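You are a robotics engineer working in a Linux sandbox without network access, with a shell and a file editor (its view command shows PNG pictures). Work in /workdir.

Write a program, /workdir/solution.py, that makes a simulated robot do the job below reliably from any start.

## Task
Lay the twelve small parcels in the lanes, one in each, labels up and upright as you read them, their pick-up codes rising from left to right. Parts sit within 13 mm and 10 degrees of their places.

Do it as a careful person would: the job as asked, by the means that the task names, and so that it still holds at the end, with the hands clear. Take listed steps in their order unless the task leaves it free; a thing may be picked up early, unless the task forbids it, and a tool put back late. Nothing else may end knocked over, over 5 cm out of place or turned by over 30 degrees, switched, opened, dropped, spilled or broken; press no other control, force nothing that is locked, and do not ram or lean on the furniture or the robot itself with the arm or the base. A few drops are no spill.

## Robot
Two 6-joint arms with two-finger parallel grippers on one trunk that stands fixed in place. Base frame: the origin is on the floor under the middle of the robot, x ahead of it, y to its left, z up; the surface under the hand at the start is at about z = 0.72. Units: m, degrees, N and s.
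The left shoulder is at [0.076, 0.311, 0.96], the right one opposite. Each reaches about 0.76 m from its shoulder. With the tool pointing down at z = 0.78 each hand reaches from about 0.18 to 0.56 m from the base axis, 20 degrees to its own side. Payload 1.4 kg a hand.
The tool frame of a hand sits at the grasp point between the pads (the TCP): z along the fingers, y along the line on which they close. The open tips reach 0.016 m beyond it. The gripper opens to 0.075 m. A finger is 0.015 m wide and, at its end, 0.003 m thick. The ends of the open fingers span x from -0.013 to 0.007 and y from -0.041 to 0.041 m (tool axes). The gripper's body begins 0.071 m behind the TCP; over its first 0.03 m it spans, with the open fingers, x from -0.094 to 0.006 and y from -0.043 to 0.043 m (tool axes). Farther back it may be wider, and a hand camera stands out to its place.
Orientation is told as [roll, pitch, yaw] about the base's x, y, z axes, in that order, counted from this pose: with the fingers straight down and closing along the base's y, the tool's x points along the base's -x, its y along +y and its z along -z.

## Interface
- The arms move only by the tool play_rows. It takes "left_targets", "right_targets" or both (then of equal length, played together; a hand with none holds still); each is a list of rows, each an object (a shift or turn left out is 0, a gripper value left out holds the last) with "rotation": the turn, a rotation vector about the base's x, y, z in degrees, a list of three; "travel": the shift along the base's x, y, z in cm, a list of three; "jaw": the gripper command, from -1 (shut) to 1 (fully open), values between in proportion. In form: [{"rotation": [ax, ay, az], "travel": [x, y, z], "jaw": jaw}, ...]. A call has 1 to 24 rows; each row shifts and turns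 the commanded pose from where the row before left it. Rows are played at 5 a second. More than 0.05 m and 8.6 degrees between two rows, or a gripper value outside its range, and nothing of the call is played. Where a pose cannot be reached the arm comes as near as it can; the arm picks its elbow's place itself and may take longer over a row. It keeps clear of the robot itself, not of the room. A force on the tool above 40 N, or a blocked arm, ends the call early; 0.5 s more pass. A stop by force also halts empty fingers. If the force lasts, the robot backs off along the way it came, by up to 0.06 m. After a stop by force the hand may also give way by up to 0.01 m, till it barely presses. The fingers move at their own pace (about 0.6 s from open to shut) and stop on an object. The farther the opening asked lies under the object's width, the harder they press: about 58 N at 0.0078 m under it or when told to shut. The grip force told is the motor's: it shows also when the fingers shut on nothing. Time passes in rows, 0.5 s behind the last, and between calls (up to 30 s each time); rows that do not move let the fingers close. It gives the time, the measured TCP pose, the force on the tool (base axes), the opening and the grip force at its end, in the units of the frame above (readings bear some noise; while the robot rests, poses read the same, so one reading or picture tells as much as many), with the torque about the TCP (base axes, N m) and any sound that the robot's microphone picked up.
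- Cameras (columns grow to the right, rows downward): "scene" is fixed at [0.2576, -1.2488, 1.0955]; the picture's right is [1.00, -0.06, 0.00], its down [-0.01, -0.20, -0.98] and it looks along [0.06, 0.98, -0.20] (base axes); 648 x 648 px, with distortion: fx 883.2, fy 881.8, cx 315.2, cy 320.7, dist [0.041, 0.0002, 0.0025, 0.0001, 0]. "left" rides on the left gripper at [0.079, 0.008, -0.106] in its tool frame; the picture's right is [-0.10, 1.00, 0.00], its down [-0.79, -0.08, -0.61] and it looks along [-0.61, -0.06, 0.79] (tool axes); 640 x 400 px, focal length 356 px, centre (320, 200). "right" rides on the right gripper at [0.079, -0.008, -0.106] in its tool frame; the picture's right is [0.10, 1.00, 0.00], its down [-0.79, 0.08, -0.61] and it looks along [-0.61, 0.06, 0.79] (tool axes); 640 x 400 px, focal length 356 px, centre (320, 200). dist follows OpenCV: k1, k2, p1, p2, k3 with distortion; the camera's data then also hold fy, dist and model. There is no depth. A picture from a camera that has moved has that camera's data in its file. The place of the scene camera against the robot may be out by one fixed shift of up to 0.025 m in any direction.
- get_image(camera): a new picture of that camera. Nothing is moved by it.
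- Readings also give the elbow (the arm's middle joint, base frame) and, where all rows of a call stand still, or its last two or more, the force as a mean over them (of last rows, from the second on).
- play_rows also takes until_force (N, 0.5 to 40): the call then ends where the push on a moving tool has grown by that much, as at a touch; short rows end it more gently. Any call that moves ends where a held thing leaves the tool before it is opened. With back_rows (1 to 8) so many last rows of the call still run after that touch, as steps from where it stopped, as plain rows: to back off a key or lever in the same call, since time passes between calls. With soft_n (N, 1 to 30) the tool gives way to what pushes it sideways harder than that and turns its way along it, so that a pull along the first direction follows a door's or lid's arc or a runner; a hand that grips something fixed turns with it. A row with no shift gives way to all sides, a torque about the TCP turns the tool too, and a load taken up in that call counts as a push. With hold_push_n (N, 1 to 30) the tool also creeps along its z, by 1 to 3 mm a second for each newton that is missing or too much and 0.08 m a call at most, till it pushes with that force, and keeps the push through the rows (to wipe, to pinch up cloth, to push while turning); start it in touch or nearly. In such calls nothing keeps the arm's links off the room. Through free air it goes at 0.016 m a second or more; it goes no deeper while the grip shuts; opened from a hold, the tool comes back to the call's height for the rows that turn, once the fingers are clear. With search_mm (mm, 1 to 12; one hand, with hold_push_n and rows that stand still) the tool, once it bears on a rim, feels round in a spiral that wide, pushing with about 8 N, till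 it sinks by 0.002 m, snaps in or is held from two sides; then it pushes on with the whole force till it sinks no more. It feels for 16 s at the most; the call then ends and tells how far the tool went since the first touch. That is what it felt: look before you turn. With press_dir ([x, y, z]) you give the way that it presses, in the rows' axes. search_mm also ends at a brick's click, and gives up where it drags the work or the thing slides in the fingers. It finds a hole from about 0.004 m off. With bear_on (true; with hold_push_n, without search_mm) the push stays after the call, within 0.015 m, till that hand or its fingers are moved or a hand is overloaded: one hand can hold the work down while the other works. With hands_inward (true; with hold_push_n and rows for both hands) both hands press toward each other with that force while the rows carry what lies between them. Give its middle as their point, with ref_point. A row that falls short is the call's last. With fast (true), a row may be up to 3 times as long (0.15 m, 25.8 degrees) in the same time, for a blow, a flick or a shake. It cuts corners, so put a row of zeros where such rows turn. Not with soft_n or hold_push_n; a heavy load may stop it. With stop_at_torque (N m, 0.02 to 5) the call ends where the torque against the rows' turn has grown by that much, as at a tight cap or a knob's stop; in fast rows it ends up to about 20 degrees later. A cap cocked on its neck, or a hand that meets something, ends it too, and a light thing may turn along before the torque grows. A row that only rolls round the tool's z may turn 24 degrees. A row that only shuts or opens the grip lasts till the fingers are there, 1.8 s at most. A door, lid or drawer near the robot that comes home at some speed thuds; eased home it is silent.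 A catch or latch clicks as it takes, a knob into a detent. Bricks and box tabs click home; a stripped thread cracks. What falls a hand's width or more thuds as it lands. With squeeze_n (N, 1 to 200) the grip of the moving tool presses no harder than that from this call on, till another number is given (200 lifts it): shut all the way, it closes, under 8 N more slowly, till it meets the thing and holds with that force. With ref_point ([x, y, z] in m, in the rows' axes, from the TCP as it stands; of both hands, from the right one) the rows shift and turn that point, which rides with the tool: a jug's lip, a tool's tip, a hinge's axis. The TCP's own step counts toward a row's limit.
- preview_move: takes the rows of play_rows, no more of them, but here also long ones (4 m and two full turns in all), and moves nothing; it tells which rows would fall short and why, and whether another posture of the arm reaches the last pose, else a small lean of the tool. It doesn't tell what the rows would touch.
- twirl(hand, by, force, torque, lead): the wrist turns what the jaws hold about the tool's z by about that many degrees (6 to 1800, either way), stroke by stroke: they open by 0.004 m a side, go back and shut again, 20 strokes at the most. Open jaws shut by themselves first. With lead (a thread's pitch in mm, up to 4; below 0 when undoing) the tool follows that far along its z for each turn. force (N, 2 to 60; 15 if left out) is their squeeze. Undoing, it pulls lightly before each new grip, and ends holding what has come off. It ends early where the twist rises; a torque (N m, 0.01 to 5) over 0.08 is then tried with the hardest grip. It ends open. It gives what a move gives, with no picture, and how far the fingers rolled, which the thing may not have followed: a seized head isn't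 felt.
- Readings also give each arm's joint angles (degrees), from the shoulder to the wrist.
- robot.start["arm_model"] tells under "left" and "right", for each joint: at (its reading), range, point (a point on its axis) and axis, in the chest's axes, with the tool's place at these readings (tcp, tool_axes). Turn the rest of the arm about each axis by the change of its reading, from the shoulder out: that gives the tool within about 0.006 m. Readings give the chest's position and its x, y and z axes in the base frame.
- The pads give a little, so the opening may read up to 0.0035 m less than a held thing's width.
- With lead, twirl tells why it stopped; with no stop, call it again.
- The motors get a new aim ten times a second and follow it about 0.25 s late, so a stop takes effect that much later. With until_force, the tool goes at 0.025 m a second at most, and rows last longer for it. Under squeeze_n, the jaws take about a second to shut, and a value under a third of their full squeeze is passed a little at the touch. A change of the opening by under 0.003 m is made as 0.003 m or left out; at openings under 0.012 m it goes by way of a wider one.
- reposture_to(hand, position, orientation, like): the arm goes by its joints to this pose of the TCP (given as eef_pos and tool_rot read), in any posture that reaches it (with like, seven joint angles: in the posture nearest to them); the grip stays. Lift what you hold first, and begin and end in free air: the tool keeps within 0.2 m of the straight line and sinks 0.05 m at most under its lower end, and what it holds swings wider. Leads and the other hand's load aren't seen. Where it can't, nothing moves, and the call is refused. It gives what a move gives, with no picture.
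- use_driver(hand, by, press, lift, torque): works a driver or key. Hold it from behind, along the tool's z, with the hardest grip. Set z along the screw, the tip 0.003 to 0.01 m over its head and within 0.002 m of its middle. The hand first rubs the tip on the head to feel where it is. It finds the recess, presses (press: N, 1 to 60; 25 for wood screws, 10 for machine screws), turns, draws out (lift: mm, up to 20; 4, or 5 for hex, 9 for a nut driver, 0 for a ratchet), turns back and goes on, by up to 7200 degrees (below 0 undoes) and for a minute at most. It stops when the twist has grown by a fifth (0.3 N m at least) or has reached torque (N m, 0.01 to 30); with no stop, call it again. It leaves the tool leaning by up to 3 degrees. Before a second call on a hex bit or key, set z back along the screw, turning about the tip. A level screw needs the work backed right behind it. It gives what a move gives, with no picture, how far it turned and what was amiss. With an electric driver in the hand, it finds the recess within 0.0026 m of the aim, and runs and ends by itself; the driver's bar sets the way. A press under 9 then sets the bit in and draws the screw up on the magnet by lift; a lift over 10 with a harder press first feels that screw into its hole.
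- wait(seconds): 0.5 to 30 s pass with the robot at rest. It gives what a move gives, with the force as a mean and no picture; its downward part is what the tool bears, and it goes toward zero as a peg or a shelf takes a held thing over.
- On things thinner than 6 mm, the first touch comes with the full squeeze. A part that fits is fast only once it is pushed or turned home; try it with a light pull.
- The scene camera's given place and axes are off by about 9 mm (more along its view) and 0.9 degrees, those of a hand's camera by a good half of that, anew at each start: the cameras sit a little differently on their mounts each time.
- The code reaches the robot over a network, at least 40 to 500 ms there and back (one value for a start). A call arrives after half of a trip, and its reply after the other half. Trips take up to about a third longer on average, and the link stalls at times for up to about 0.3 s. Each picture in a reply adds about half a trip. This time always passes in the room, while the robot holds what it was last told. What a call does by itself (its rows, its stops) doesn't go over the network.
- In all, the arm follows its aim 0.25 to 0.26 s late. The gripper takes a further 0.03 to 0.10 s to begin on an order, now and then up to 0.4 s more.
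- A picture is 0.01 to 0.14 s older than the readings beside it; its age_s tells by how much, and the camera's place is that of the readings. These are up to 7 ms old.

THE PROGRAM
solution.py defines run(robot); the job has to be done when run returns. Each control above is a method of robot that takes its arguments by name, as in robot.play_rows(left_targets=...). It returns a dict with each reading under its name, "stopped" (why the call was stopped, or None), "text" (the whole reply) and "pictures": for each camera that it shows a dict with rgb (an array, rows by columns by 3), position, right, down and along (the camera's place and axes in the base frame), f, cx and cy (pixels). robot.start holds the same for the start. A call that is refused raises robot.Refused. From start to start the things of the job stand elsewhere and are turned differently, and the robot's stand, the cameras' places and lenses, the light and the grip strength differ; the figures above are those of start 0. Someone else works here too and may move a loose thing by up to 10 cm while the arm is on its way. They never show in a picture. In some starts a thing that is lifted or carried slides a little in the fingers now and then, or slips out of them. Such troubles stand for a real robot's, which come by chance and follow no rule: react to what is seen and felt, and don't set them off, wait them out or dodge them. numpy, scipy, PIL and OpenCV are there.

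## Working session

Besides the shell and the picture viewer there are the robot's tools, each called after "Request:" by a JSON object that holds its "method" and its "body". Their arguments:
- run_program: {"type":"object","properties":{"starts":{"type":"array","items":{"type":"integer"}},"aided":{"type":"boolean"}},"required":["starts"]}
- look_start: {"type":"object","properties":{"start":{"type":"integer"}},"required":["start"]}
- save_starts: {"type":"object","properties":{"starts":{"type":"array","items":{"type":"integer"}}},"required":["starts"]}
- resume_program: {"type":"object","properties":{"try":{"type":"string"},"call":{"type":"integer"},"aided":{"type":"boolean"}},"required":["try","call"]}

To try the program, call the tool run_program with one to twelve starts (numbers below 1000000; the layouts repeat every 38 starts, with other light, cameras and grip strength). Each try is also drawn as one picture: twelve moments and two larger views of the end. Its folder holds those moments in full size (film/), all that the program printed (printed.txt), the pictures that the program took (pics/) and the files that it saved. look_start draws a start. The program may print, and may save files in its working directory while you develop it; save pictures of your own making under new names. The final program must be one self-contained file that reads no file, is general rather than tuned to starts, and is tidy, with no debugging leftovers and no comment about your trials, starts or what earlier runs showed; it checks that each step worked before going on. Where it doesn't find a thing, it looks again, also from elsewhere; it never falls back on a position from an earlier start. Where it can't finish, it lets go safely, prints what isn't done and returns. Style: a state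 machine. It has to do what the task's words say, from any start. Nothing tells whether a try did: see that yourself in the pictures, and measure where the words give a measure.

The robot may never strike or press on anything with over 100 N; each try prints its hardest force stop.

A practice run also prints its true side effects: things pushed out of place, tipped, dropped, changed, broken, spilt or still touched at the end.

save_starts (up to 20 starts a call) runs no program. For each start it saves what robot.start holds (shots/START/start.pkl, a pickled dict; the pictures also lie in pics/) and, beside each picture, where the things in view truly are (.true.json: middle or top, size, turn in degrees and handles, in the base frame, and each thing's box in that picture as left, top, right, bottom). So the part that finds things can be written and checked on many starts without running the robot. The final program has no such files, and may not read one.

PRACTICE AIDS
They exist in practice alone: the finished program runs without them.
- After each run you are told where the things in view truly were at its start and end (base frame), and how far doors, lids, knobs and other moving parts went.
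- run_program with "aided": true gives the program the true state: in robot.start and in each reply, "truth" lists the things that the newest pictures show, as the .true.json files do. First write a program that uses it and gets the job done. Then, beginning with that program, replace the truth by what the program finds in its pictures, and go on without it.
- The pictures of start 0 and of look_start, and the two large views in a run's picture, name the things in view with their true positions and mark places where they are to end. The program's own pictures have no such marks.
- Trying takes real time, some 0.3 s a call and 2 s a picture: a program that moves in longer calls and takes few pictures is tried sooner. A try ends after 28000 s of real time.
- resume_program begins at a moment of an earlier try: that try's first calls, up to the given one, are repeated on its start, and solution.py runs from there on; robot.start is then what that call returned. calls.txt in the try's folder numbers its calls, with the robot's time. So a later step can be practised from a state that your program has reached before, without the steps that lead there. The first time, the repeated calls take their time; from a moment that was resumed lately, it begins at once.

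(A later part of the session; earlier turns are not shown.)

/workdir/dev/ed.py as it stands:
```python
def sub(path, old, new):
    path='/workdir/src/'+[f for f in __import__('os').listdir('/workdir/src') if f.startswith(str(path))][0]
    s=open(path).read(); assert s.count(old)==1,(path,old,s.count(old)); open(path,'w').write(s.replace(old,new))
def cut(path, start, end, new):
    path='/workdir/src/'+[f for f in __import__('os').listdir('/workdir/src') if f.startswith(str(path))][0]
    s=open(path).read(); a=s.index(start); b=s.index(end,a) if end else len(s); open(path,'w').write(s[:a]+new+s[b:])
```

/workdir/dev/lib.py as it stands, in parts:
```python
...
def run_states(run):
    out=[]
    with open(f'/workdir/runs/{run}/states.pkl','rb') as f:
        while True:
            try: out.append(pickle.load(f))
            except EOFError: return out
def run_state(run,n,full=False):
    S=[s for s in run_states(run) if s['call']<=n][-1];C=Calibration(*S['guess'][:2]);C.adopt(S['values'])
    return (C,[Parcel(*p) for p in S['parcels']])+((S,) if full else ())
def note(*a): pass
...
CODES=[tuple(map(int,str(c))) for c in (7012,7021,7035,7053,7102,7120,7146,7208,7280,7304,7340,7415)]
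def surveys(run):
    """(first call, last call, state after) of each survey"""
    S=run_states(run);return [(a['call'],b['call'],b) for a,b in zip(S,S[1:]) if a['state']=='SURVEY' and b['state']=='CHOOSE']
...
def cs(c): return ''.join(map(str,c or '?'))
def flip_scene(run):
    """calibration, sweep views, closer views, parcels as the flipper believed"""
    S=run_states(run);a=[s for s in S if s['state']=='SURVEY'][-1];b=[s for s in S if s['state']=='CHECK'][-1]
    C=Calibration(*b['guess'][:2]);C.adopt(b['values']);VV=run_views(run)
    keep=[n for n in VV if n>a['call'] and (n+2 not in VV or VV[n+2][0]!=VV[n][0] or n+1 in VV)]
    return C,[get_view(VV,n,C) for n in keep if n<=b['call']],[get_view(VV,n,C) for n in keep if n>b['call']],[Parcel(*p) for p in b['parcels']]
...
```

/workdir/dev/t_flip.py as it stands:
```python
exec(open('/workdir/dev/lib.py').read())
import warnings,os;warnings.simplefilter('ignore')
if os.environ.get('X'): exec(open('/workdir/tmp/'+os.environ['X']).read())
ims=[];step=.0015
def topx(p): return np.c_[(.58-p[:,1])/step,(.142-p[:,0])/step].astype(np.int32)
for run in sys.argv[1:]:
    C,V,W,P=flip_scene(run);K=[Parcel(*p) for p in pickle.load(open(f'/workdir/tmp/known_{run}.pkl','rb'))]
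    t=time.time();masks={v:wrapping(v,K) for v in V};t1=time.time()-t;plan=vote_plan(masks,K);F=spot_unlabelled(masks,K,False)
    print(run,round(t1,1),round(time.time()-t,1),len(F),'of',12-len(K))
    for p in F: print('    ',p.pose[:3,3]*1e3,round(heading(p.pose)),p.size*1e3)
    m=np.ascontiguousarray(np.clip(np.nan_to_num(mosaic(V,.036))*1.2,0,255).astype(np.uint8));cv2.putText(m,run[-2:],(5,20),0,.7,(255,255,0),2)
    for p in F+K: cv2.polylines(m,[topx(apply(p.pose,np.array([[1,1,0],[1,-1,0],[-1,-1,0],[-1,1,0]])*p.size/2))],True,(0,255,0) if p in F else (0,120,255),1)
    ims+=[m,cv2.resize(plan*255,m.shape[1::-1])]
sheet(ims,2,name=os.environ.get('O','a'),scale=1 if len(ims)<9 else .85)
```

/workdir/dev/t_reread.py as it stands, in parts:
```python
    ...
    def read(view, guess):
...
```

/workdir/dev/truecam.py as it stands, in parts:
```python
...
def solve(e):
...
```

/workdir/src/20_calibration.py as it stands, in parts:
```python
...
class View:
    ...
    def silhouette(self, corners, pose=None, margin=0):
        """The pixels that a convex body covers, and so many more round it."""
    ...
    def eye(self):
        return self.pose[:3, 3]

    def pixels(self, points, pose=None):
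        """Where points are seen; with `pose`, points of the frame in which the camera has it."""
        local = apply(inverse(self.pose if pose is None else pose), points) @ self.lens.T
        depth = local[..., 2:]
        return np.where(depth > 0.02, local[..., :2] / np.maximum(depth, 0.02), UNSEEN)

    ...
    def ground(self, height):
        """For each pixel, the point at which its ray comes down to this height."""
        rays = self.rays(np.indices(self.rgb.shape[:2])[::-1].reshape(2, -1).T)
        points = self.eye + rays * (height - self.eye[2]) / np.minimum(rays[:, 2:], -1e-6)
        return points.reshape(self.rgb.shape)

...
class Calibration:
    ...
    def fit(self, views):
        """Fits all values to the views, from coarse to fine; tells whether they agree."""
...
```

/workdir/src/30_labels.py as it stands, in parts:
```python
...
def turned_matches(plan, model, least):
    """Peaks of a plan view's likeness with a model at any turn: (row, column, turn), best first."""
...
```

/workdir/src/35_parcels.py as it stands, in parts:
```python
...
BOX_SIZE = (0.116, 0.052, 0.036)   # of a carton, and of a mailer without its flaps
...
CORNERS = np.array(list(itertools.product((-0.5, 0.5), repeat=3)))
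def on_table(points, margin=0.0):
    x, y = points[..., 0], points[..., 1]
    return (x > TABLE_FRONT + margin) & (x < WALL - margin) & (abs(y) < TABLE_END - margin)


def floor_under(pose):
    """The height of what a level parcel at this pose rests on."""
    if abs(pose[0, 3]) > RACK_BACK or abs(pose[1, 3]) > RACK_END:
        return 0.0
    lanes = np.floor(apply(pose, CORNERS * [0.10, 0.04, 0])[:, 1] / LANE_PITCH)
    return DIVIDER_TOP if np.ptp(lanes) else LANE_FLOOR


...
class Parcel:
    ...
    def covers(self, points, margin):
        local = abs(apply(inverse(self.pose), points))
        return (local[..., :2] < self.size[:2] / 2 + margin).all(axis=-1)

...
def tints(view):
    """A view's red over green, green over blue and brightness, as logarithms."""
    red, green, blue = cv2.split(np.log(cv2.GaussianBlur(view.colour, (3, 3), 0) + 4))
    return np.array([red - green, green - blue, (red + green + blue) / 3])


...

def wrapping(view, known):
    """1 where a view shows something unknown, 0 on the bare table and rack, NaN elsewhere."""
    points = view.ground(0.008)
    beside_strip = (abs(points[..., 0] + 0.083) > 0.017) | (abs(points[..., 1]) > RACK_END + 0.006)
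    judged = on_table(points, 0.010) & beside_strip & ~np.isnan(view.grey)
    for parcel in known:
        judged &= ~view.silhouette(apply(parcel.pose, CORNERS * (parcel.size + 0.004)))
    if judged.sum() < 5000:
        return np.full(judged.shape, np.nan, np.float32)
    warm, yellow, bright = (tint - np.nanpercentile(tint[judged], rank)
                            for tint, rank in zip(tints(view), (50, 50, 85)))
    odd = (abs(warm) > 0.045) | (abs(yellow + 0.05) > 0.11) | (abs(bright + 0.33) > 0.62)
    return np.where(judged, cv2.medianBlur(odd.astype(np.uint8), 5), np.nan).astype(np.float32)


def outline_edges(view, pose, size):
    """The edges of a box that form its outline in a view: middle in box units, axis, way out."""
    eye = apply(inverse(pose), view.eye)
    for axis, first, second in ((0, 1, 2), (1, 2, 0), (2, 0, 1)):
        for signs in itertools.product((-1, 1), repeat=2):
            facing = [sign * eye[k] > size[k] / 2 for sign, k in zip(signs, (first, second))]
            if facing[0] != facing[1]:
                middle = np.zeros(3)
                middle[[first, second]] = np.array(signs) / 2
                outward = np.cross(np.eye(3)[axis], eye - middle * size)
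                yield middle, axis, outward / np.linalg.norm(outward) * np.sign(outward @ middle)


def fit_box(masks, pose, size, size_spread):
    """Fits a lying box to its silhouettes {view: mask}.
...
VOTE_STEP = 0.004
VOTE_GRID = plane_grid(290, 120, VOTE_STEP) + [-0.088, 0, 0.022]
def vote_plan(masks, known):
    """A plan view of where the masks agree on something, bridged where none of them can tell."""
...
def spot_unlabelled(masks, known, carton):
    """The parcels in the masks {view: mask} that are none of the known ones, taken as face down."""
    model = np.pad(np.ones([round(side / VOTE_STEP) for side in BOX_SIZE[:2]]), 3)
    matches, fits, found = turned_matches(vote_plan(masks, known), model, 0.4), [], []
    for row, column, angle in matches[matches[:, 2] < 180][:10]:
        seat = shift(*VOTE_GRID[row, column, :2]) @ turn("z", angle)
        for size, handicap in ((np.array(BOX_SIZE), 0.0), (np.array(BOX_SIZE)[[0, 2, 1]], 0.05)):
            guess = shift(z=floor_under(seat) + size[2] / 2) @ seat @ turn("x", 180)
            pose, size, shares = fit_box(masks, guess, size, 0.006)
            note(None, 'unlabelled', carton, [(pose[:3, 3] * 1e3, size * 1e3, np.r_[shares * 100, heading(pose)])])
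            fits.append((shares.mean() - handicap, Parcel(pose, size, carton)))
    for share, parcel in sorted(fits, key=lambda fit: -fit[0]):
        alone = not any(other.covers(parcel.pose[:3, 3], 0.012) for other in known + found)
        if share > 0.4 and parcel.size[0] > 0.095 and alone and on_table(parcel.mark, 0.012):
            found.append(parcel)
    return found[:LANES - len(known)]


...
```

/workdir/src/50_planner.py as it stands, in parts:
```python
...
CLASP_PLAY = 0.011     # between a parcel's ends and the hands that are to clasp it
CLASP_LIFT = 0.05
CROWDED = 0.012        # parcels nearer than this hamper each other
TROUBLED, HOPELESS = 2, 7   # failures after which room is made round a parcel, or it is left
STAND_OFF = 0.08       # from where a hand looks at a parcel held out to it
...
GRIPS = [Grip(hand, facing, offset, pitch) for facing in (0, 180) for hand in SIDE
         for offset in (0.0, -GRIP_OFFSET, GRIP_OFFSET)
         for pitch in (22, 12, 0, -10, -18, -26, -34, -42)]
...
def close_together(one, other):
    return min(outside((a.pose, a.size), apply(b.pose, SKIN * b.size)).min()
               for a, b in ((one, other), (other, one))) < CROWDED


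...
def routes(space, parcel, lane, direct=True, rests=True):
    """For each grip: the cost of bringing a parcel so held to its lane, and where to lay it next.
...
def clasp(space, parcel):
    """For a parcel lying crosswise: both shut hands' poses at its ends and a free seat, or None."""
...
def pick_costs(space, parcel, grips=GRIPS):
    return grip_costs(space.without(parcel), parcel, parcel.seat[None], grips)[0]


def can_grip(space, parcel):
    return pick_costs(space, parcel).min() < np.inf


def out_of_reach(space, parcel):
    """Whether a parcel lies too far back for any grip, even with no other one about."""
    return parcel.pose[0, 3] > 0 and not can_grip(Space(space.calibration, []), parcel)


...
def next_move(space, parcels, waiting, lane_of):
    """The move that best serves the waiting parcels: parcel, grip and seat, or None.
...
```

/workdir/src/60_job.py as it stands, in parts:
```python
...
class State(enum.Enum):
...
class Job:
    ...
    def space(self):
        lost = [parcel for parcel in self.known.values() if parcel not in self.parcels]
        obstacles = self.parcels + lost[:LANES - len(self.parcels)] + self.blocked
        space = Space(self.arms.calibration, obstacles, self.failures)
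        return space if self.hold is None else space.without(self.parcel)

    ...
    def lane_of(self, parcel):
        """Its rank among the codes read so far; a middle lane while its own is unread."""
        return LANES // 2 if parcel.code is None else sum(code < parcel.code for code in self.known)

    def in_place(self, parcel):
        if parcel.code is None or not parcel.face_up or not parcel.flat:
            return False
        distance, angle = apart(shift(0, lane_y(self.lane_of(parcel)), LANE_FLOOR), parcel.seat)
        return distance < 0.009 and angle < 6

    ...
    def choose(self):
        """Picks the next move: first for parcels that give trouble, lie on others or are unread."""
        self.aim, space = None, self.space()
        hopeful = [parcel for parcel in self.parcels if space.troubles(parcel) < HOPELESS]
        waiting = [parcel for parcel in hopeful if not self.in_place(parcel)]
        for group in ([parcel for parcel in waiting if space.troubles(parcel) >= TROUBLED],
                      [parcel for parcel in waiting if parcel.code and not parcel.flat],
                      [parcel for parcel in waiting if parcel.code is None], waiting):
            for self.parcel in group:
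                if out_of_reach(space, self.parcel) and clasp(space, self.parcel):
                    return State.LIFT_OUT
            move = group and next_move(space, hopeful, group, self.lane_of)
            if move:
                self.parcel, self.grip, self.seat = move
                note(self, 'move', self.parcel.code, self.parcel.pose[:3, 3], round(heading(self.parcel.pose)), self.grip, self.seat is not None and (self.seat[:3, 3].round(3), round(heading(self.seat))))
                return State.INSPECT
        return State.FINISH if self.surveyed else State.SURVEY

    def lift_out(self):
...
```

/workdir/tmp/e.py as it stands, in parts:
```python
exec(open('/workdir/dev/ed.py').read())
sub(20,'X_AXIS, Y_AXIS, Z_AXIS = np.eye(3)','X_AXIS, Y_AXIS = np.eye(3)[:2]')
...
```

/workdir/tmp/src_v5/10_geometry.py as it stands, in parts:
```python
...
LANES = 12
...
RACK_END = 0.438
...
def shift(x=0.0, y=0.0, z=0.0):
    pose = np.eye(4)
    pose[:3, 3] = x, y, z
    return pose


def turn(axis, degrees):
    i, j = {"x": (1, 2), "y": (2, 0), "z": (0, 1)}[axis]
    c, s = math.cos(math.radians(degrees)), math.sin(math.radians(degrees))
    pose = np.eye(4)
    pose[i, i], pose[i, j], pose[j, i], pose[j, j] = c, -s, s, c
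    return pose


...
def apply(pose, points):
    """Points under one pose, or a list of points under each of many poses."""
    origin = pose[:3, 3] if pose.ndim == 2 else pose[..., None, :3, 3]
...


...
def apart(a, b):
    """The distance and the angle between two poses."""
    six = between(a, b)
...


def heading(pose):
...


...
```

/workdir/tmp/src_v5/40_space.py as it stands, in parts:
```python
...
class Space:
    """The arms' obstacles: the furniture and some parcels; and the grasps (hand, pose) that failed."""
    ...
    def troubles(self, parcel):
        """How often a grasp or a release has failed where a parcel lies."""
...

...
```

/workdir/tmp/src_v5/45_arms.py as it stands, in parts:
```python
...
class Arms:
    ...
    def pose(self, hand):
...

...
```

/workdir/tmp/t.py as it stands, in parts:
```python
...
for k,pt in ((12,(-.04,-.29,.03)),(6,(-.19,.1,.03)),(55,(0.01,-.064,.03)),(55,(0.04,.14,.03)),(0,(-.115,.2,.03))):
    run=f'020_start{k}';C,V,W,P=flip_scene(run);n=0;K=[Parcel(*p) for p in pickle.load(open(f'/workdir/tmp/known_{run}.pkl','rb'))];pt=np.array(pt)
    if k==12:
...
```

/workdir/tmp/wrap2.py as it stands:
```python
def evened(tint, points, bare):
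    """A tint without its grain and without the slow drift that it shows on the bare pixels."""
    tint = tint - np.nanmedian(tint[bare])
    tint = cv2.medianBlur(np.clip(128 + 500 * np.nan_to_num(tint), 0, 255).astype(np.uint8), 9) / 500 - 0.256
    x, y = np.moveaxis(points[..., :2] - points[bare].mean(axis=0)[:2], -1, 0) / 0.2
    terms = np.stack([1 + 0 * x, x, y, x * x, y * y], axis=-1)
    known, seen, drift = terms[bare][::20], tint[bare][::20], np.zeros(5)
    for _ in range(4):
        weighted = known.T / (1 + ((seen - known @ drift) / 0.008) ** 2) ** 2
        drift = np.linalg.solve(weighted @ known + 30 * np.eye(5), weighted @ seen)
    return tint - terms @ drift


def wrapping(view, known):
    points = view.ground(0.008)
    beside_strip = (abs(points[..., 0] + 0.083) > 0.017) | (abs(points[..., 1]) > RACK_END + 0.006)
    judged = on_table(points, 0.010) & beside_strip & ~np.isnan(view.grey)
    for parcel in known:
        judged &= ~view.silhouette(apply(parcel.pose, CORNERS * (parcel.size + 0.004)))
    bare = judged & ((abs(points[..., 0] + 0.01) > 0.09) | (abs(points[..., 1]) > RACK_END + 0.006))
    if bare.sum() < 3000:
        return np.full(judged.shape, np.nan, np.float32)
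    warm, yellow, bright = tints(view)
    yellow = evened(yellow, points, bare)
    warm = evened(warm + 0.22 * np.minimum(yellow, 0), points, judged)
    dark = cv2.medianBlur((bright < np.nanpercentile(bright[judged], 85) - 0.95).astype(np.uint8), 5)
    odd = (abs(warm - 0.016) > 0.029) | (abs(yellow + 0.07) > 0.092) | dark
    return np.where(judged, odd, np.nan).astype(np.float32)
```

```bash
cd /workdir && export OMP_NUM_THREADS=1 OPENBLAS_NUM_THREADS=1 && cp -r src tmp/src_v5b && python - <<'E'
exec(open('/workdir/dev/ed.py').read())
sub(60,'''        """Picks the next move: first for parcels that give trouble, lie on others or are unread."""
        self.aim, space = None, self.space()
        hopeful = [parcel for parcel in self.parcels if space.troubles(parcel) < HOPELESS]
        waiting = [parcel for parcel in hopeful if not self.in_place(parcel)]
        for group in ([parcel for parcel in waiting if space.troubles(parcel) >= TROUBLED],
                      [parcel for parcel in waiting if parcel.code and not parcel.flat],
                      [parcel for parcel in waiting if parcel.code is None], waiting):
            for self.parcel in group:
                if out_of_reach(space, self.parcel) and clasp(space, self.parcel):
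                    return State.LIFT_OUT
            move = group and next_move(space, hopeful, group, self.lane_of)
            if move:
                self.parcel, self.grip, self.seat = move
                note(self, 'move', self.parcel.code, self.parcel.pose[:3, 3], round(heading(self.parcel.pose)), self.grip, self.seat is not None and (self.seat[:3, 3].round(3), round(heading(self.seat))))
                return State.INSPECT
        return State.FINISH if self.surveyed else State.SURVEY
''','''        """Picks the next move: first for parcels that are out of reach, give trouble or are unread."""
        self.aim, space = None, self.space()
        hopeful = [parcel for parcel in self.parcels if space.troubles(parcel) < HOPELESS]
        waiting = [parcel for parcel in hopeful if not self.in_place(parcel)]
        stranded = [parcel for parcel in waiting if needs_clasp(space, parcel)]
        for self.parcel in stranded:
            if clasp(space, self.parcel):
                return State.LIFT_OUT
        move = clearing_move(space, hopeful, stranded, self.lane_of)
        for group in ([parcel for parcel in waiting if space.troubles(parcel) >= TROUBLED],
                      [parcel for parcel in waiting if parcel.code and not parcel.flat],
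                      [parcel for parcel in waiting if parcel.code is None], waiting):
            move = move or (group and next_move(space, hopeful, group, self.lane_of))
        if not move:
            return State.FINISH if self.surveyed else State.SURVEY
        self.parcel, self.grip, self.seat = move
        note(self, 'move', self.parcel.code, self.parcel.pose[:3, 3], round(heading(self.parcel.pose)), self.grip, self.seat is not None and (self.seat[:3, 3].round(3), round(heading(self.seat))))
        return State.INSPECT
''')
sub(50,'''def out_of_reach(space, parcel):
    """Whether a parcel lies too far back for any grip, even with no other one about."""
    return parcel.pose[0, 3] > 0 and not can_grip(Space(space.calibration, []), parcel)
''','''def needs_clasp(space, parcel):
    """Whether, with no other one about, a parcel is too far back for any grip but can be clasped."""
    bare = Space(space.calibration, [])
    return parcel.pose[0, 3] > 0 and not can_grip(bare, parcel) and clasp(bare, parcel) is not None


def clearing_move(space, parcels, stranded, lane_of):
    """A move that takes a parcel out of the room needed for clasping a stranded one, or None."""
    for far in stranded:
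        room = Parcel(shift(0.03, far.pose[1, 3], 0.02), np.array(CLASP_ROOM), carton=False)
        kept_free = Space(space.calibration, space.parcels + [room], space.failures)
        for parcel in sorted(parcels, key=lambda parcel: apart(parcel.pose, far.pose)[0]):
            if parcel is not far and close_together(parcel, room):
                onward, seats = routes(kept_free, parcel, lane_of(parcel), direct=False)
                costs = pick_costs(space, parcel) + onward
                if costs.min() < np.inf:
                    return parcel, GRIPS[costs.argmin()], seats[costs.argmin()]
    return None
''')
sub(50,'''CLASP_LIFT = 0.05
''','''CLASP_LIFT = 0.05
CLASP_ROOM = (0.2, 0.3, 0.04)   # what the hands and the parcel take up over the rack
''')
E
cat > dev/t_strand.py <<'E'
exec(open('/workdir/dev/lib.py').read())
run='019_start73'
S=[s for s in run_states(run) if s['state']=='CHOOSE']
for s in (S[0],S[len(S)//2],S[-1]):
    C,P=run_state(run,s['call']);print('call',s['call'])
    lane=lambda p: CODES.index(p.code) if p.code else 6
    for i in range(8):
        sp=Space(C,P);t=time.time()
        st=[p for p in P if needs_clasp(sp,p)]
        if not st: print('none');break
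        if clasp(sp,st[0]): print('  clasp ok',clasp(sp,st[0])[1][:3,3],round(time.time()-t,2));break
        m=clearing_move(sp,P,st,lane)
        if not m: print('  no move');break
        p,g,seat=m;print('  ',cs(p.code),p.pose[:3,3],g,seat[:3,3],round(heading(seat)),st[0].pose[:3,3],round(time.time()-t,2))
        p.pose=seat@shift(z=p.size[2]/2)@turn('x',0 if p.face_up else 180)
E
python dev/t_strand.py; (X=wrap2.py python dev/t_flip.py 020_start{0,1,2,3,5,6} > tmp/o1.txt & X=wrap2.py O=b python dev/t_flip.py 020_start{7,9,12,17,24,55} > tmp/o2.txt; wait); cat tmp/o1.txt tmp/o2.txt
```

```text
call 57
  clasp ok [-0.01 -0.16  0.02] 0.06
call 230
   7208 [-0.   -0.11  0.03] Grip(hand='right', facing=0, offset=0.0, pitch=-10, roll=0) [-0.15 -0.14  0.  ] 75 [ 0.1  -0.16  0.02] 1.14
   7304 [-0.   -0.25  0.03] Grip(hand='right', facing=0, offset=0.0, pitch=-10, roll=0) [-0.19 -0.26  0.  ] -45 [ 0.1  -0.16  0.02] 0.61
  clasp ok [-0.01 -0.16  0.02] 0.06
call 400
   7280 [-0.   -0.18  0.03] Grip(hand='right', facing=0, offset=0.0, pitch=-10, roll=0) [-0.15 -0.17  0.  ] 75 [ 0.1  -0.16  0.02] 2.56
   7208 [-0.   -0.11  0.03] Grip(hand='right', facing=0, offset=0.0, pitch=-10, roll=0) [-0.15  0.    0.  ] 75 [ 0.1  -0.16  0.02] 2.21
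   7304 [-0.   -0.25  0.03] Grip(hand='right', facing=0, offset=0.0, pitch=-10, roll=0) [-0.15 -0.34  0.  ] 75 [ 0.1  -0.16  0.02] 1.48
  clasp ok [-0.01 -0.16  0.02] 0.05
020_start0 1.2 7.4 4 of 4
     [  -8.62 -111.36   30.32] 1 [114.64  56.97  36.63]
     [-116.31  204.68   16.81] 89 [116.57  52.11  33.61]
     [  -7.11 -400.53   27.92] 0 [115.28  58.5   31.84]
     [-210.68   91.14   26.32] 162 [115.67  25.37  52.64]
020_start1 1.2 7.9 5 of 5
     [-146.45   41.61   14.82] -7 [116.04  48.43  29.64]
     [-279.     51.6    23.26] 61 [115.24  35.93  46.52]
     [ 22.47 174.36  29.83] 166 [114.14  54.69  35.66]
     [-97.66 -80.75  19.62] 135 [113.66  50.37  39.25]
     [-19.35   4.91  35.21] 55 [114.61  50.18  30.43]
020_start2 1.3 8.0 3 of 3
     [-203.3   112.57   18.06] 146 [118.55  53.51  36.13]
     [  22.43 -393.65   41.09] 36 [119.12  55.4   42.18]
     [ -88.68 -338.5    27.09] 25 [114.42  33.01  54.18]
020_start3 1.2 7.6 4 of 4
     [ -13.16 -108.31   30.85] 0 [113.75  55.83  37.71]
     [-210.98 -373.1    18.  ] 4 [120.82  57.52  36.  ]
     [-194.25   51.71   26.85] 149 [107.7   39.74  53.7 ]
     [ -55.64 -288.33   34.58] 135 [112.22  54.82  29.17]
020_start5 1.3 7.6 4 of 4
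     [-250.54 -458.77   18.64] 103 [115.28  57.3   37.28]
     [ -41.12 -254.34   26.03] 2 [115.48  60.04  28.06]
     [-153.97   49.92   14.79] 2 [116.    48.67  29.58]
     [   1.95 -405.01   29.92] -2 [123.03  48.96  35.85]
020_start6 1.2 7.5 1 of 2
     [  -8.1  -328.24   29.94] -1 [115.66  57.92  35.88]
020_start7 1.2 7.3 1 of 3
     [-34.11 196.54  33.95] 123 [119.29  51.79  27.9 ]
020_start9 1.2 8.0 4 of 4
     [ -6.1  181.1   27.27] 0 [113.99  55.64  30.54]
     [  -3.31 -323.92   24.89] 3 [115.48  59.82  25.78]
     [-99.83 112.24  29.27] 162 [114.06  37.28  58.54]
     [  -1.92 -251.09   39.82] 2 [115.95  39.68  55.64]
020_start12 1.3 8.0 2 of 3
     [-209.71  103.18   21.66] 166 [116.22  47.14  43.32]
     [ -63.12 -124.05   45.68] 14 [111.38  38.59  51.37]
020_start17 1.2 7.6 5 of 5
     [-175.13   75.3    16.53] 167 [122.86  50.28  33.05]
     [-184.68 -203.11   17.77] 162 [119.47  59.03  35.54]
     [ -98.83 -372.71   19.57] 90 [117.52  55.98  39.15]
     [  -4.29 -253.44   25.49] 1 [116.52  58.86  26.98]
     [-25.41 151.97  36.27] 96 [121.42  53.82  32.54]
020_start24 1.3 5.8 4 of 5
     [-148.    -44.49   14.5 ] 5 [116.08  50.65  29.01]
     [  -5.6  -324.67   28.76] -1 [114.26  62.34  33.52]
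     [-171.64 -450.36   22.17] 57 [110.68  44.24  44.35]
     [-131.01  114.37   23.09] 168 [109.93  52.41  46.17]
020_start55 1.2 7.6 3 of 5
     [-103.1  -248.68   15.79] 91 [118.61  51.87  31.58]
     [-129.05  129.27   15.51] 59 [114.22  50.7   31.01]
     [-25.78  17.38  40.22] 36 [120.31  54.52  40.43]
```

```bash
cd /workdir && export OMP_NUM_THREADS=1 OPENBLAS_NUM_THREADS=1 && X=wrap2.py python dev/t_flip.py 020_start{6,7,12,24,55} >/dev/null
```

```text
(no output)
```

View /workdir/tmp/a.png

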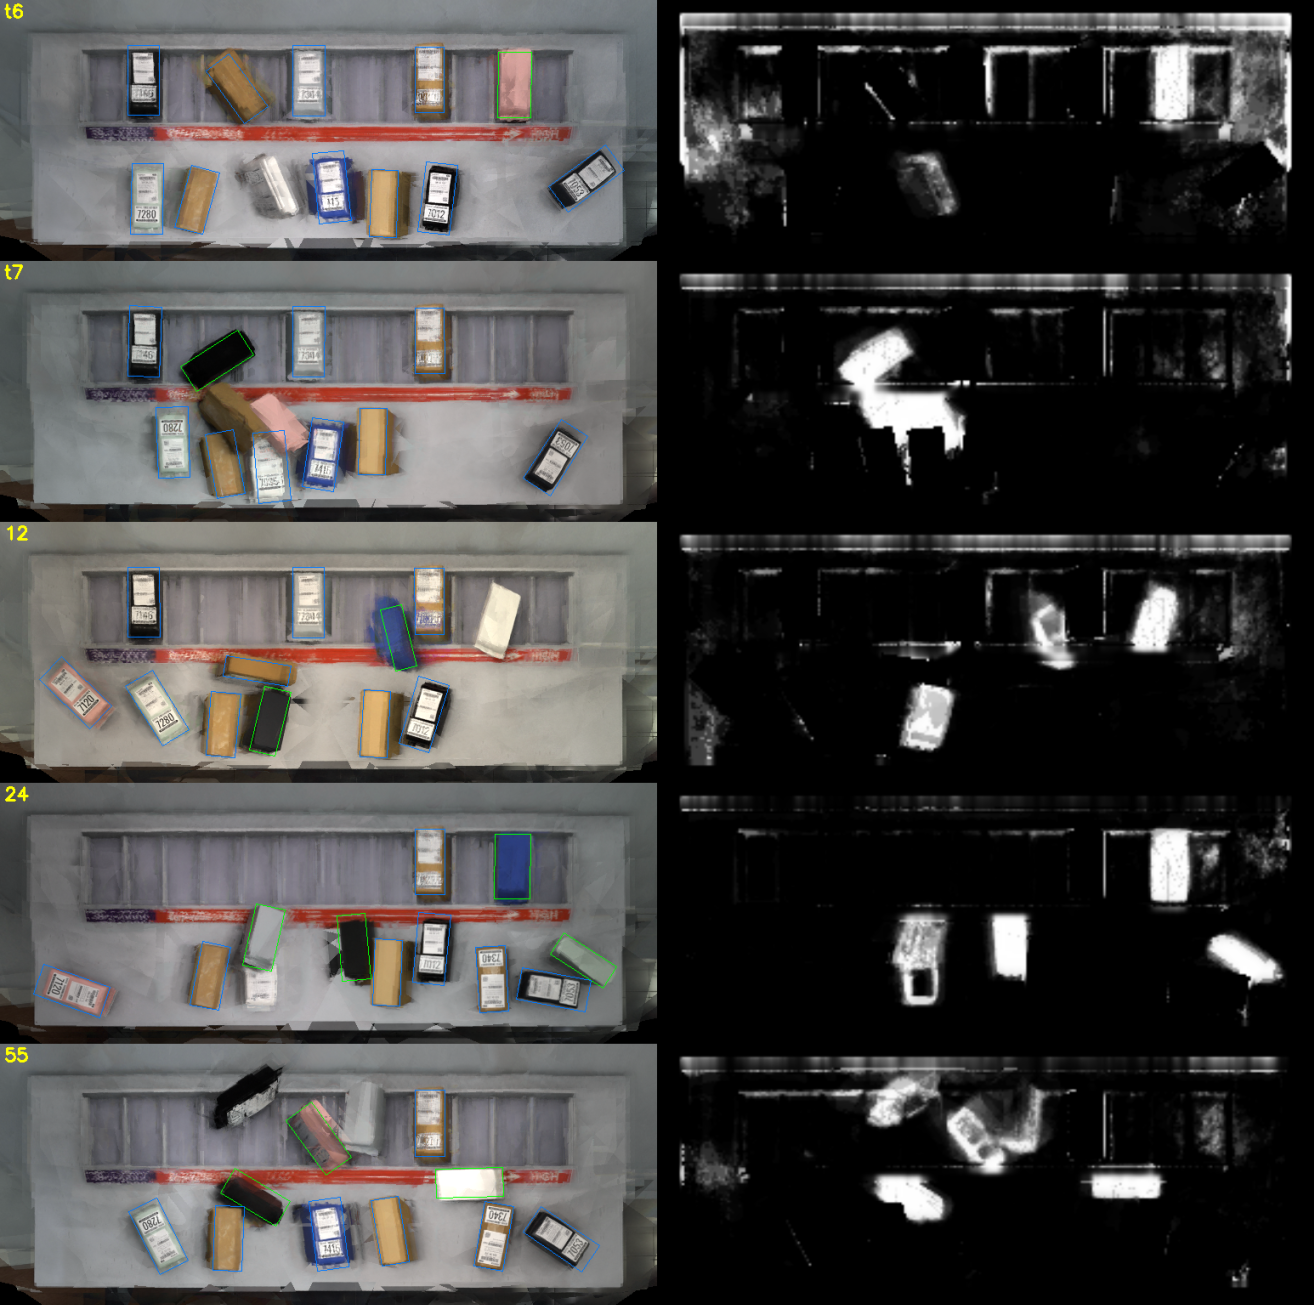

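```bash
cd /workdir && export OMP_NUM_THREADS=1 OPENBLAS_NUM_THREADS=1 && cat > tmp/wrap3.py <<'E'
exec(open('/workdir/tmp/wrap2.py').read())
def spot_unlabelled(masks, known, carton):
    model = np.pad(np.ones([round(side / VOTE_STEP) for side in BOX_SIZE[:2]]), 3)
    plan = vote_plan(masks, known)
    matches, fits, found = turned_matches(plan, model, 0.4), [], []
    for row, column, angle in matches[matches[:, 2] < 180][:10]:
        seat = shift(*VOTE_GRID[row, column, :2]) @ turn("z", angle)
        for size, handicap in ((np.array(BOX_SIZE), 0.0), (np.array(BOX_SIZE)[[0, 2, 1]], 0.05)):
            guess = shift(z=floor_under(seat) + size[2] / 2) @ seat @ turn("x", 180)
            pose, size, shares = fit_box(masks, guess, size, 0.006)
            p=Parcel(pose, size, carton);fill=plan[p.covers(VOTE_GRID,0)].mean()
            print('       ',np.round(pose[:3,3]*1e3),round(heading(pose)),np.round(size*1e3),np.round(shares*100),'mean',round(shares.mean()*100),'fill',round(fill*100))
            fits.append((shares.mean() - handicap, p))
    for share, parcel in sorted(fits, key=lambda fit: -fit[0]):
        alone = not any(other.covers(parcel.pose[:3, 3], 0.012) for other in known + found)
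        if share > 0.4 and parcel.size[0] > 0.095 and alone and on_table(parcel.mark, 0.012):
            found.append(parcel)
    return found[:LANES - len(known)]
E
X=wrap3.py python dev/t_flip.py 020_start{6,12,24} > tmp/o1.txt & X=wrap3.py O=b python dev/t_flip.py 020_start{7,55} > tmp/o2.txt; wait; cat tmp/o1.txt tmp/o2.txt; grep -n "def turned_matches" -A22 src/30_labels.py
```

```text
        [  -8. -328.   30.] -1 [116.  58.  36.] [87. 67.] mean 77 fill 96
        [  -9. -328.   31.] -1 [115.  56.  38.] [86. 65.] mean 75 fill 97
        [ 116. -478.   18.] 100 [116.  51.  36.] [14. 20.] mean 17 fill 56
        [ 110. -478.   26.] 101 [116.  36.  52.] [16. 17.] mean 16 fill 70
        [  -8. -328.   30.] -1 [115.  58.  36.] [87. 67.] mean 77 fill 96
        [  -8. -328.   31.] -1 [115.  57.  37.] [87. 63.] mean 75 fill 97
        [109. 483.  18.] 83 [116.  52.  36.] [10.  5.] mean 7 fill 39
        [102. 482.  26.] 82 [116.  36.  52.] [13.  3.] mean 8 fill 41
        [-190.  100.   22.] 23 [117.  50.  43.] [38. 34.] mean 36 fill 27
        [-188.   98.   27.] 30 [115.  32.  55.] [36. 51.] mean 43 fill 27
        [ 100. -413.   18.] 95 [116.  52.  36.] [41. 10.] mean 25 fill 50
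        [  91. -410.   26.] 95 [116.  37.  52.] [42.  6.] mean 24 fill 41
        [  99. -254.   18.] 90 [116.  52.  36.] [59. 16.] mean 38 fill 32
        [  91. -251.   26.] 91 [115.  36.  52.] [64.  8.] mean 36 fill 23
        [ 100. -426.   18.] 94 [116.  52.  36.] [36. 14.] mean 25 fill 53
        [  97. -428.   26.] 103 [118.  36.  52.] [34.  8.] mean 21 fill 51
        [  77. -511.   18.] -2 [116.  53.  36.] [19.  5.] mean 12 fill 52
        [  78. -505.   26.] -2 [116.  36.  52.] [19.  4.] mean 11 fill 47
        [  97. -463.   18.] 87 [114.  52.  36.] [15. 11.] mean 13 fill 54
        [ 105. -459.   26.] 107 [115.  36.  52.] [20. 10.] mean 15 fill 62
020_start6 1.4 7.8 1 of 2
     [  -8.1  -328.24   29.94] -1 [115.66  57.92  35.88]
        [ -24. -304.   36.] 164 [117.  54.  32.] [55. 15.] mean 35 fill 89
        [ -28. -302.   45.] 161 [116.  41.  50.] [32. 22.] mean 27 fill 94
        [-210.  103.   22.] 166 [116.  47.  43.] [83. 67.] mean 75 fill 84
        [-209.  103.   23.] 165 [116.  46.  46.] [83. 70.] mean 76 fill 84
        [ -59. -124.   41.] 24 [116.  52.  42.] [49. 62.] mean 55 fill 62
        [ -63. -124.   46.] 14 [111.  39.  51.] [55. 70.] mean 62 fill 66
        [-232.  493.   18.] -10 [116.  52.  36.] [12. 12.] mean 12 fill 20
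        [-232.  510.   26.] -2 [116.  36.  52.] [35.  8.] mean 21 fill 19
        [ 110. -483.   18.] 103 [116.  52.  36.] [ 9. 13.] mean 11 fill 35
        [  98. -468.   26.] 101 [117.  36.  52.] [15.  9.] mean 12 fill 32
        [  99. -424.   18.] 92 [117.  52.  36.] [35.  8.] mean 21 fill 32
        [  91. -421.   26.] 92 [116.  37.  52.] [35.  8.] mean 21 fill 23
        [  98. -395.   18.] 90 [117.  52.  36.] [37. 12.] mean 25 fill 29
        [  91. -395.   26.] 90 [116.  37.  52.] [38. 11.] mean 24 fill 21
        [  98. -371.   18.] 90 [117.  52.  36.] [36.  9.] mean 23 fill 26
        [  91. -373.   26.] 88 [115.  37.  52.] [35. 13.] mean 24 fill 20
        [  -3. -460.   17.] -1 [117.  50.  35.] [28. 20.] mean 24 fill 19
        [ -13. -455.   25.] 0 [115.  40.  50.] [28. 23.] mean 26 fill 21
        [104. 482.  18.] 89 [116.  52.  36.] [6. 0.] mean 3 fill 17
        [100. 482.  26.] 86 [116.  36.  52.] [5. 0.] mean 2 fill 16
020_start12 1.3 8.1 2 of 3
     [-209.71  103.18   21.66] 166 [116.22  47.14  43.32]
     [ -63.12 -124.05   45.68] 14 [111.38  38.59  51.37]
        [-148.  -44.   15.] 5 [116.  51.  29.] [96. 60.] mean 78 fill 94
        [-148.  -44.   15.] 5 [116.  49.  30.] [94. 59.] mean 77 fill 95
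        [-172. -450.   22.] 57 [111.  44.  44.] [76. 56.] mean 66 fill 92
        [-171. -451.   25.] 55 [111.  36.  50.] [75. 66.] mean 71 fill 97
        [  -6. -325.   29.] -1 [114.  62.  34.] [69. 74.] mean 72 fill 95
        [ -13. -326.   34.] 3 [114.  49.  44.] [43. 49.] mean 46 fill 94
        [-131.  114.   23.] 168 [110.  52.  46.] [63. 27.] mean 45 fill 64
        [-130.  116.   26.] 164 [114.  48.  53.] [64. 25.] mean 44 fill 63
        [-133.  113.   21.] -6 [112.  53.  41.] [55. 21.] mean 38 fill 65
        [-134.  111.   26.] 6 [111.  40.  51.] [40. 23.] mean 31 fill 66
        [  38. -350.   38.] 90 [117.  52.  36.] [ 6. 38.] mean 22 fill 64
        [  32. -350.   46.] 89 [118.  36.  52.] [ 6. 41.] mean 24 fill 66
        [-116.  123.   17.] 88 [115.  52.  34.] [4. 4.] mean 4 fill 44
        [-115.  113.   26.] 104 [116.  36.  52.] [8. 0.] mean 4 fill 47
020_start24 1.2 5.8 4 of 5
     [-148.    -44.49   14.5 ] 5 [116.08  50.65  29.01]
     [  -5.6  -324.67   28.76] -1 [114.26  62.34  33.52]
     [-171.64 -450.36   22.17] 57 [110.68  44.24  44.35]
     [-131.01  114.37   23.09] 168 [109.93  52.41  46.17]
        [-34. 197.  34.] 123 [119.  52.  28.] [73. 69.] mean 71 fill 94
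        [-37. 196.  42.] 121 [120.  42.  44.] [60. 41.] mean 51 fill 94
        [-117.  148.   18.] 114 [115.  52.  36.] [ 1. 55.] mean 28 fill 86
        [-124.  146.   26.] 113 [116.  36.  52.] [ 0. 45.] mean 22 fill 95
        [-122.  118.   18.] 96 [116.  52.  36.] [ 0. 10.] mean 5 fill 95
        [-122.  125.   26.] 91 [116.  36.  51.] [0. 6.] mean 3 fill 99
        [103. 484.  18.] 83 [116.  52.  36.] [1. 7.] mean 4 fill 25
        [111. 483.  26.] 84 [116.  36.  52.] [2. 6.] mean 4 fill 36
        [-72. 204.  19.] 26 [116.  53.  39.] [30. 17.] mean 23 fill 91
        [-81. 210.  25.] 28 [116.  38.  51.] [36. 22.] mean 29 fill 96
        [-139.   81.   19.] 37 [116.  52.  38.] [17. 19.] mean 18 fill 81
        [-140.   84.   26.] 44 [116.  36.  52.] [35. 22.] mean 28 fill 90
        [  64. -509.   18.] 0 [116.  52.  36.] [ 8. 10.] mean 9 fill 28
        [  64. -513.   26.] -1 [116.  35.  52.] [ 7. 12.] mean 9 fill 25
        [  96. -424.   18.] 87 [114.  52.  36.] [20.  8.] mean 14 fill 11
        [  88. -424.   26.] 87 [115.  36.  52.] [21.  9.] mean 15 fill 8
        [-76. 203.  19.] 27 [117.  54.  38.] [33. 14.] mean 24 fill 92
        [-82. 209.  26.] 28 [117.  38.  51.] [34. 22.] mean 28 fill 96
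        [ -13. -397.   28.] 1 [117.  50.  33.] [14. 30.] mean 22 fill 12
        [ -30. -398.   38.] 0 [116.  31.  52.] [30. 20.] mean 25 fill 16
020_start7 1.4 7.9 1 of 3
     [-34.11 196.54  33.95] 123 [119.29  51.79  27.9 ]
        [-103. -249.   16.] 91 [119.  52.  32.] [79. 71.] mean 75 fill 74
        [-111. -248.   26.] 91 [120.  36.  52.] [77. 53.] mean 65 fill 94
        [-129.  129.   16.] 59 [114.  51.  31.] [68. 52.] mean 60 fill 90
        [-124.  126.   26.] 52 [114.  43.  51.] [31. 57.] mean 44 fill 89
        [   5. -394.   28.] 0 [116.  50.  32.] [26. 12.] mean 19 fill 21
        [   4. -396.   38.] -5 [116.  37.  52.] [26. 12.] mean 19 fill 24
        [ 50. 160.  38.] 152 [116.  54.  37.] [33. 40.] mean 36 fill 65
        [ 48. 159.  44.] 144 [116.  39.  48.] [29. 34.] mean 31 fill 72
        [-26.  17.  40.] 36 [120.  55.  40.] [62. 45.] mean 53 fill 72
        [-26.  18.  44.] 40 [118.  50.  48.] [57. 49.] mean 53 fill 73
        [ -11. -393.   28.] 0 [118.  51.  32.] [24. 35.] mean 29 fill 19
        [ -25. -396.   37.] -2 [116.  35.  50.] [25. 26.] mean 26 fill 22
        [  9. -71.  38.] 173 [115.  49.  35.] [30. 39.] mean 35 fill 46
        [  7. -76.  46.] 172 [113.  37.  52.] [33. 39.] mean 36 fill 51
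        [-47. -46.  39.] 134 [116.  51.  38.] [20. 19.] mean 19 fill 54
        [-49. -46.  47.] 121 [119.  30.  54.] [22. 27.] mean 25 fill 66
        [-20.  29.  32.] 16 [115.  52.  41.] [27. 23.] mean 25 fill 63
        [-9. 29. 39.] 30 [118.  42.  55.] [53. 10.] mean 31 fill 62
        [-85. 453.  18.] 96 [116.  54.  36.] [6. 9.] mean 8 fill 17
        [-84. 453.  26.] 95 [116.  36.  51.] [ 6. 18.] mean 12 fill 20
020_start55 1.3 8.1 3 of 5
     [-103.1  -248.68   15.79] 91 [118.61  51.87  31.58]
     [-129.05  129.27   15.51] 59 [114.22  50.7   31.01]
     [-25.78  17.38  40.22] 36 [120.31  54.52  40.43]
171:def turned_matches(plan, model, least):
172-    """Peaks of a plan view's likeness with a model at any turn: (row, column, turn), best first."""
173-    model = standard(model[1 - model.shape[0] % 2:, 1 - model.shape[1] % 2:])
174-    size = int(math.hypot(*model.shape)) | 1
175-    padded = np.zeros((size, size, 2), np.float32)
176-    top, left = (size - model.shape[0]) // 2, (size - model.shape[1]) // 2
177-    padded[top:top + model.shape[0], left:left + model.shape[1]] = np.dstack([model, 1 + 0 * model])
178-    known = np.nan_to_num(plan, nan=np.nanmedian(plan))
179-    scores = np.zeros((36, *plan.shape), np.float32)
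180-    for index in range(18):
181-        spin = cv2.getRotationMatrix2D((size // 2, size // 2), 10.0 * index, 1)
182-        pattern, area = cv2.split(cv2.warpAffine(padded, spin, (size, size)))
183-        pattern = (pattern - area * pattern.sum() / area.sum()) / area.sum()
184-        mean, square = (cv2.filter2D(image, -1, area / area.sum()) for image in (known, known ** 2))
185-        contrast = np.sqrt(np.maximum(square - mean ** 2, 0) + (0.05 * mean) ** 2 + 1e-3)
186-        scores[index] = cv2.filter2D(known, -1, pattern) / contrast
187-        scores[index + 18] = cv2.filter2D(known, -1, pattern[::-1, ::-1]) / contrast
188-    around = np.array([cv2.dilate(score, np.ones((5, 5))) for score in scores])
189-    around = np.maximum(around, np.maximum(np.roll(around, 1, axis=0), np.roll(around, -1, axis=0)))
190-    turns, rows, columns = np.nonzero((scores == around) & (scores > least) & ~np.isnan(plan))
191-    return np.c_[rows, columns, 10 * turns][np.argsort(-scores[turns, rows, columns])]
192-
193-
```

```bash
cd /workdir && export OMP_NUM_THREADS=1 OPENBLAS_NUM_THREADS=1 && python - <<'E'
exec(open('/workdir/dev/ed.py').read())
cut(35,'def wrapping(view, known):','def outline_edges','''def evened(tint, points, bare):
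    """A tint without its grain and without the slow drift that it shows on the bare pixels."""
    levels = np.clip(128 + 500 * np.nan_to_num(tint - np.nanmedian(tint[bare])), 0, 255)
    tint = (cv2.medianBlur(levels.astype(np.uint8), 9) - 128.0) / 500
    x, y = np.moveaxis(points[..., :2] - points[bare].mean(axis=0)[:2], -1, 0) / 0.2
    terms = np.stack([np.ones_like(x), x, y, x * x, y * y], axis=-1)
    known, seen, drift = terms[bare][::20], tint[bare][::20], np.zeros(5)
    for _ in range(4):
        weighted = known.T / (1 + ((seen - known @ drift) / 0.008) ** 2) ** 2
        drift = np.linalg.solve(weighted @ known + 30 * np.eye(5), weighted @ seen)
    return tint - terms @ drift


def wrapping(view, known):
    """1 where a view shows something unknown, 0 on the bare table and rack, NaN elsewhere."""
    points = view.ground(0.008)
    past_ends = abs(points[..., 1]) > RACK_END + 0.006
    off_strip, off_rack = abs(points[..., 0] + 0.083) > 0.017, abs(points[..., 0] + 0.01) > 0.09
    judged = on_table(points, 0.010) & (off_strip | past_ends) & ~np.isnan(view.grey)
    for parcel in known:
        judged &= ~view.silhouette(apply(parcel.pose, CORNERS * (parcel.size + 0.004)))
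    table = judged & (off_rack | past_ends)
    if table.sum() < 3000:
        return np.full(judged.shape, np.nan, np.float32)
    warm, yellow, bright = tints(view)
    yellow = evened(yellow, points, table)
    warm = evened(warm + 0.22 * np.minimum(yellow, 0), points, judged)   # the lanes are purplish
    dark = cv2.medianBlur((bright < np.nanpercentile(bright[judged], 85) - 0.95).astype(np.uint8), 5)
    odd = (abs(warm - 0.016) > 0.029) | (abs(yellow + 0.07) > 0.092) | dark
    return np.where(judged, odd, np.nan).astype(np.float32)


''')
sub(35,'''    matches, fits, found = turned_matches(vote_plan(masks, known), model, 0.4), [], []
''','''    plan = vote_plan(masks, known)
    matches, fits, found = turned_matches(plan, model, 0.4), [], []
''')
sub(35,'''        if share > 0.4 and parcel.size[0] > 0.095 and alone and on_table(parcel.mark, 0.012):
            found.append(parcel)
''','''        if alone and parcel.size[0] > 0.095 and on_table(parcel.mark, 0.012):
            solid = plan[parcel.covers(VOTE_GRID, 0.0)].mean() > 0.75
            if share > (0.3 if solid and not carton else 0.4):
                found.append(parcel)
''')
E
cat > dev/t_single.py <<'E'
exec(open('/workdir/dev/lib.py').read())
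import warnings,os;warnings.simplefilter('ignore')
new=wrapping
src=open('/workdir/tmp/src_v5b/35_parcels.py').read();exec(src[src.index('def wrapping'):src.index('def outline_edges')]);old=wrapping;wrapping=new
for run in sys.argv[1:]:
    C,V,W,P=flip_scene(run);K=[Parcel(*p) for p in pickle.load(open(f'/workdir/tmp/known_{run}.pkl','rb'))]
    F=spot_unlabelled({v:wrapping(v,K) for v in V+W},K,False);print(run,len(F),'of',12-len(K),len(W))
    for p in F:
        vs=[v for v in W if ((q:=v.pixels(p.pose[None,:3,3])[0])>[180,60]).all() and (q<[460,280]).all()]
        out=[]
        for f in (old,new):
            r=[fit_box({v:f(v,[o for o in K+F if o is not p])},p.pose,p.size,1e-4) for v in vs]
            out.append(' '.join('%d/%d'%(x[2].min()*100,apart(x[0],p.pose)[0]*1e3) for x in r))
        print('   ',np.round(p.pose[:3,3]*1e3),np.round(p.size*1e3),'old',out[0],'| new',out[1])
E
python dev/t_single.py 020_start{0,1,2,3,5,6} > tmp/o1.txt & python dev/t_single.py 020_start{7,9,12,17,24,55} > tmp/o2.txt; wait; cat tmp/o1.txt tmp/o2.txt; cat dev/t_new.py
```

```text
020_start0 4 of 4 4
    [  -9. -111.   30.] [115.  57.  36.] old 93/5 | new 55/2
    [-116.  204.   17.] [117.  52.  33.] old 0/1 | new 0/2
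    [  -6. -401.   27.] [116.  59.  31.] old 84/2 | new 80/0
    [-210.   93.   27.] [114.  27.  54.] old 0/0 | new 73/3
020_start1 5 of 5 5
    [-146.   42.   15.] [116.  49.  30.] old 42/8 0/0 | new 31/5 0/0
    [-278.   51.   23.] [115.  36.  46.] old  | new 
    [ 23. 174.  30.] [114.  55.  35.] old 85/7 | new 54/1
    [-98. -81.  21.] [114.  51.  41.] old 5/0 | new 7/0
    [-20.   3.  35.] [118.  50.  30.] old 9/13 39/13 24/5 | new 32/9 18/1 60/2
020_start2 3 of 3 3
    [-203.  113.   18.] [118.  53.  37.] old 76/1 | new 71/0
    [  21. -394.   41.] [117.  56.  42.] old 60/3 | new 61/0
    [ -89. -338.   28.] [114.  32.  55.] old  | new 
020_start3 4 of 4 4
    [ -13. -110.   31.] [113.  59.  37.] old 82/2 | new 79/2
    [-194.   52.   27.] [107.  40.  54.] old 63/2 | new 75/3
    [-211. -373.   18.] [120.  58.  36.] old 69/6 | new 52/5
    [ -56. -288.   34.] [114.  57.  28.] old 29/3 | new 60/4
020_start5 4 of 4 5
    [-251. -460.   18.] [116.  58.  36.] old 0/0 | new 4/3
    [ -41. -255.   26.] [115.  59.  28.] old  | new 
    [-154.   50.   15.] [116.  49.  30.] old 4/7 | new 9/1
    [   2. -403.   30.] [124.  52.  37.] old 46/4 | new 60/10
020_start6 1 of 2 2
    [  -8. -328.   30.] [116.  58.  36.] old 78/2 | new 66/2
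020_start7 1 of 3 2
    [-34. 196.  34.] [119.  52.  28.] old 58/4 73/1 | new 50/4 74/1
020_start9 4 of 4 4
    [ -4. 180.  26.] [113.  57.  29.] old 55/3 78/2 | new 57/3 71/2
    [  -4. -324.   25.] [117.  58.  25.] old 76/5 | new 34/4
    [-100.  112.   29.] [114.  38.  58.] old  | new 
    [  -2. -251.   40.] [116.  40.  56.] old 0/1 0/1 | new 4/5 25/3
020_start12 3 of 3 3
    [-210.  104.   22.] [116.  48.  44.] old  | new 
    [ -64. -124.   46.] [111.  39.  51.] old 26/13 | new 25/13
    [ -21. -305.   36.] [117.  54.  33.] old 45/7 | new 47/5
020_start17 5 of 5 5
    [-176.   75.   16.] [123.  51.  33.] old 0/1 | new 0/0
    [ -99. -372.   20.] [118.  56.  39.] old  | new 
    [-184. -203.   18.] [120.  59.  36.] old 35/0 | new 60/1
    [-25. 151.  36.] [122.  54.  32.] old 46/3 | new 53/2
    [ -18. -257.   39.] [117.  55.  38.] old 19/4 54/3 | new 47/14 49/10
020_start24 4 of 5 4
    [-148.  -44.   15.] [116.  50.  29.] old  | new 
    [  -6. -325.   28.] [116.  61.  33.] old 82/4 | new 80/2
    [-171. -451.   25.] [112.  36.  51.] old 72/1 | new 74/7
    [-131.  115.   23.] [110.  52.  46.] old 0/6 | new 25/2
020_start55 4 of 5 5
    [-103. -249.   16.] [119.  52.  33.] old  | new 
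    [-129.  129.   15.] [114.  51.  30.] old 54/9 | new 40/9
    [-25.  17.  40.] [120.  55.  41.] old 22/6 | new 24/7
    [ 53. 161.  39.] [116.  56.  39.] old 32/1 | new 31/0
exec(open('/workdir/dev/lib.py').read())
import os
cv2.setNumThreads(1)
LOG=[]
def note(j,*a):
    if a[0]=='unlabelled': LOG.append('      %s %s'%(a[1],' | '.join('%s %s %s'%tuple(np.round(x).astype(int) for x in f) for f in a[2])))
tl=lambda p: math.degrees(math.acos(min(1,abs(p.pose[2,2]))))
for name in sys.argv[1:]:
    run,k=name.rsplit('_',1);k=int(k);C,V,P0=survey_views(run,k);V=V[:34];t=time.time();f=f'/workdir/tmp/spots2/{name}.pkl'
    if os.path.exists(f): L=[(l,c,p,V[i]) for l,c,p,i in pickle.load(open(f,'rb'))]
    else:
        L=labels_at(V,.041);P=find_parcels(V,L,{})
        if len(P)<12 or (k and any(p.code not in CODES for p in P)): L+=labels_at(V,.072);P=find_parcels(V,L,{})
        for p in P:
            if p.sightings<2: L+=labels_about(V,p.mark)
        pickle.dump([(l,c,p,V.index(v)) for l,c,p,v in L],open(f,'wb'))
    LOG.clear();P=find_parcels(V,L,{})
    print(name,len(V),'old',len(P0),'new',len(P),'t%.0f'%(time.time()-t),'misreads %d/%d'%(sum(l[1] not in CODES for l in L),len(L)),'missing',[cs(c) for c in CODES if c not in [p.code for p in P]],'odd',[(cs(p.code),p.sightings,(p.pose[:3,3]*1e3).round().astype(int).tolist(),round(tl(p))) for p in P if p.code not in CODES or p.sightings<2 or tl(p)>1],flush=True)
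    print('\n'.join(LOG),flush=True) if LOG and os.environ.get('V') else None
```

```bash
cd /workdir && export OMP_NUM_THREADS=1 OPENBLAS_NUM_THREADS=1 && ls tmp/spots2 | sed 's/.pkl//' | tr '\n' ' '; python - <<'E'
exec(open('/workdir/dev/lib.py').read())
print([(a,b,len(s['parcels'])) for a,b,s in surveys('019_start55')])
E
```

```text
015_start8_0 016_start0_6 016_start10_0 016_start10_4 016_start10_5 016_start10_7 016_start1_15 016_start1_6 016_start1_7 016_start3_4 016_start4_1 016_start4_6 016_start4_7 016_start7_1 016_start7_10 016_start7_2 016_start7_5 016_start7_6 [(3, 57, 12), (145, 194, 12), (216, 270, 12), (291, 335, 12), (374, 420, 12), (506, 555, 12), (562, 611, 12), (632, 676, 12), (735, 784, 12), (806, 958, 11)]
```

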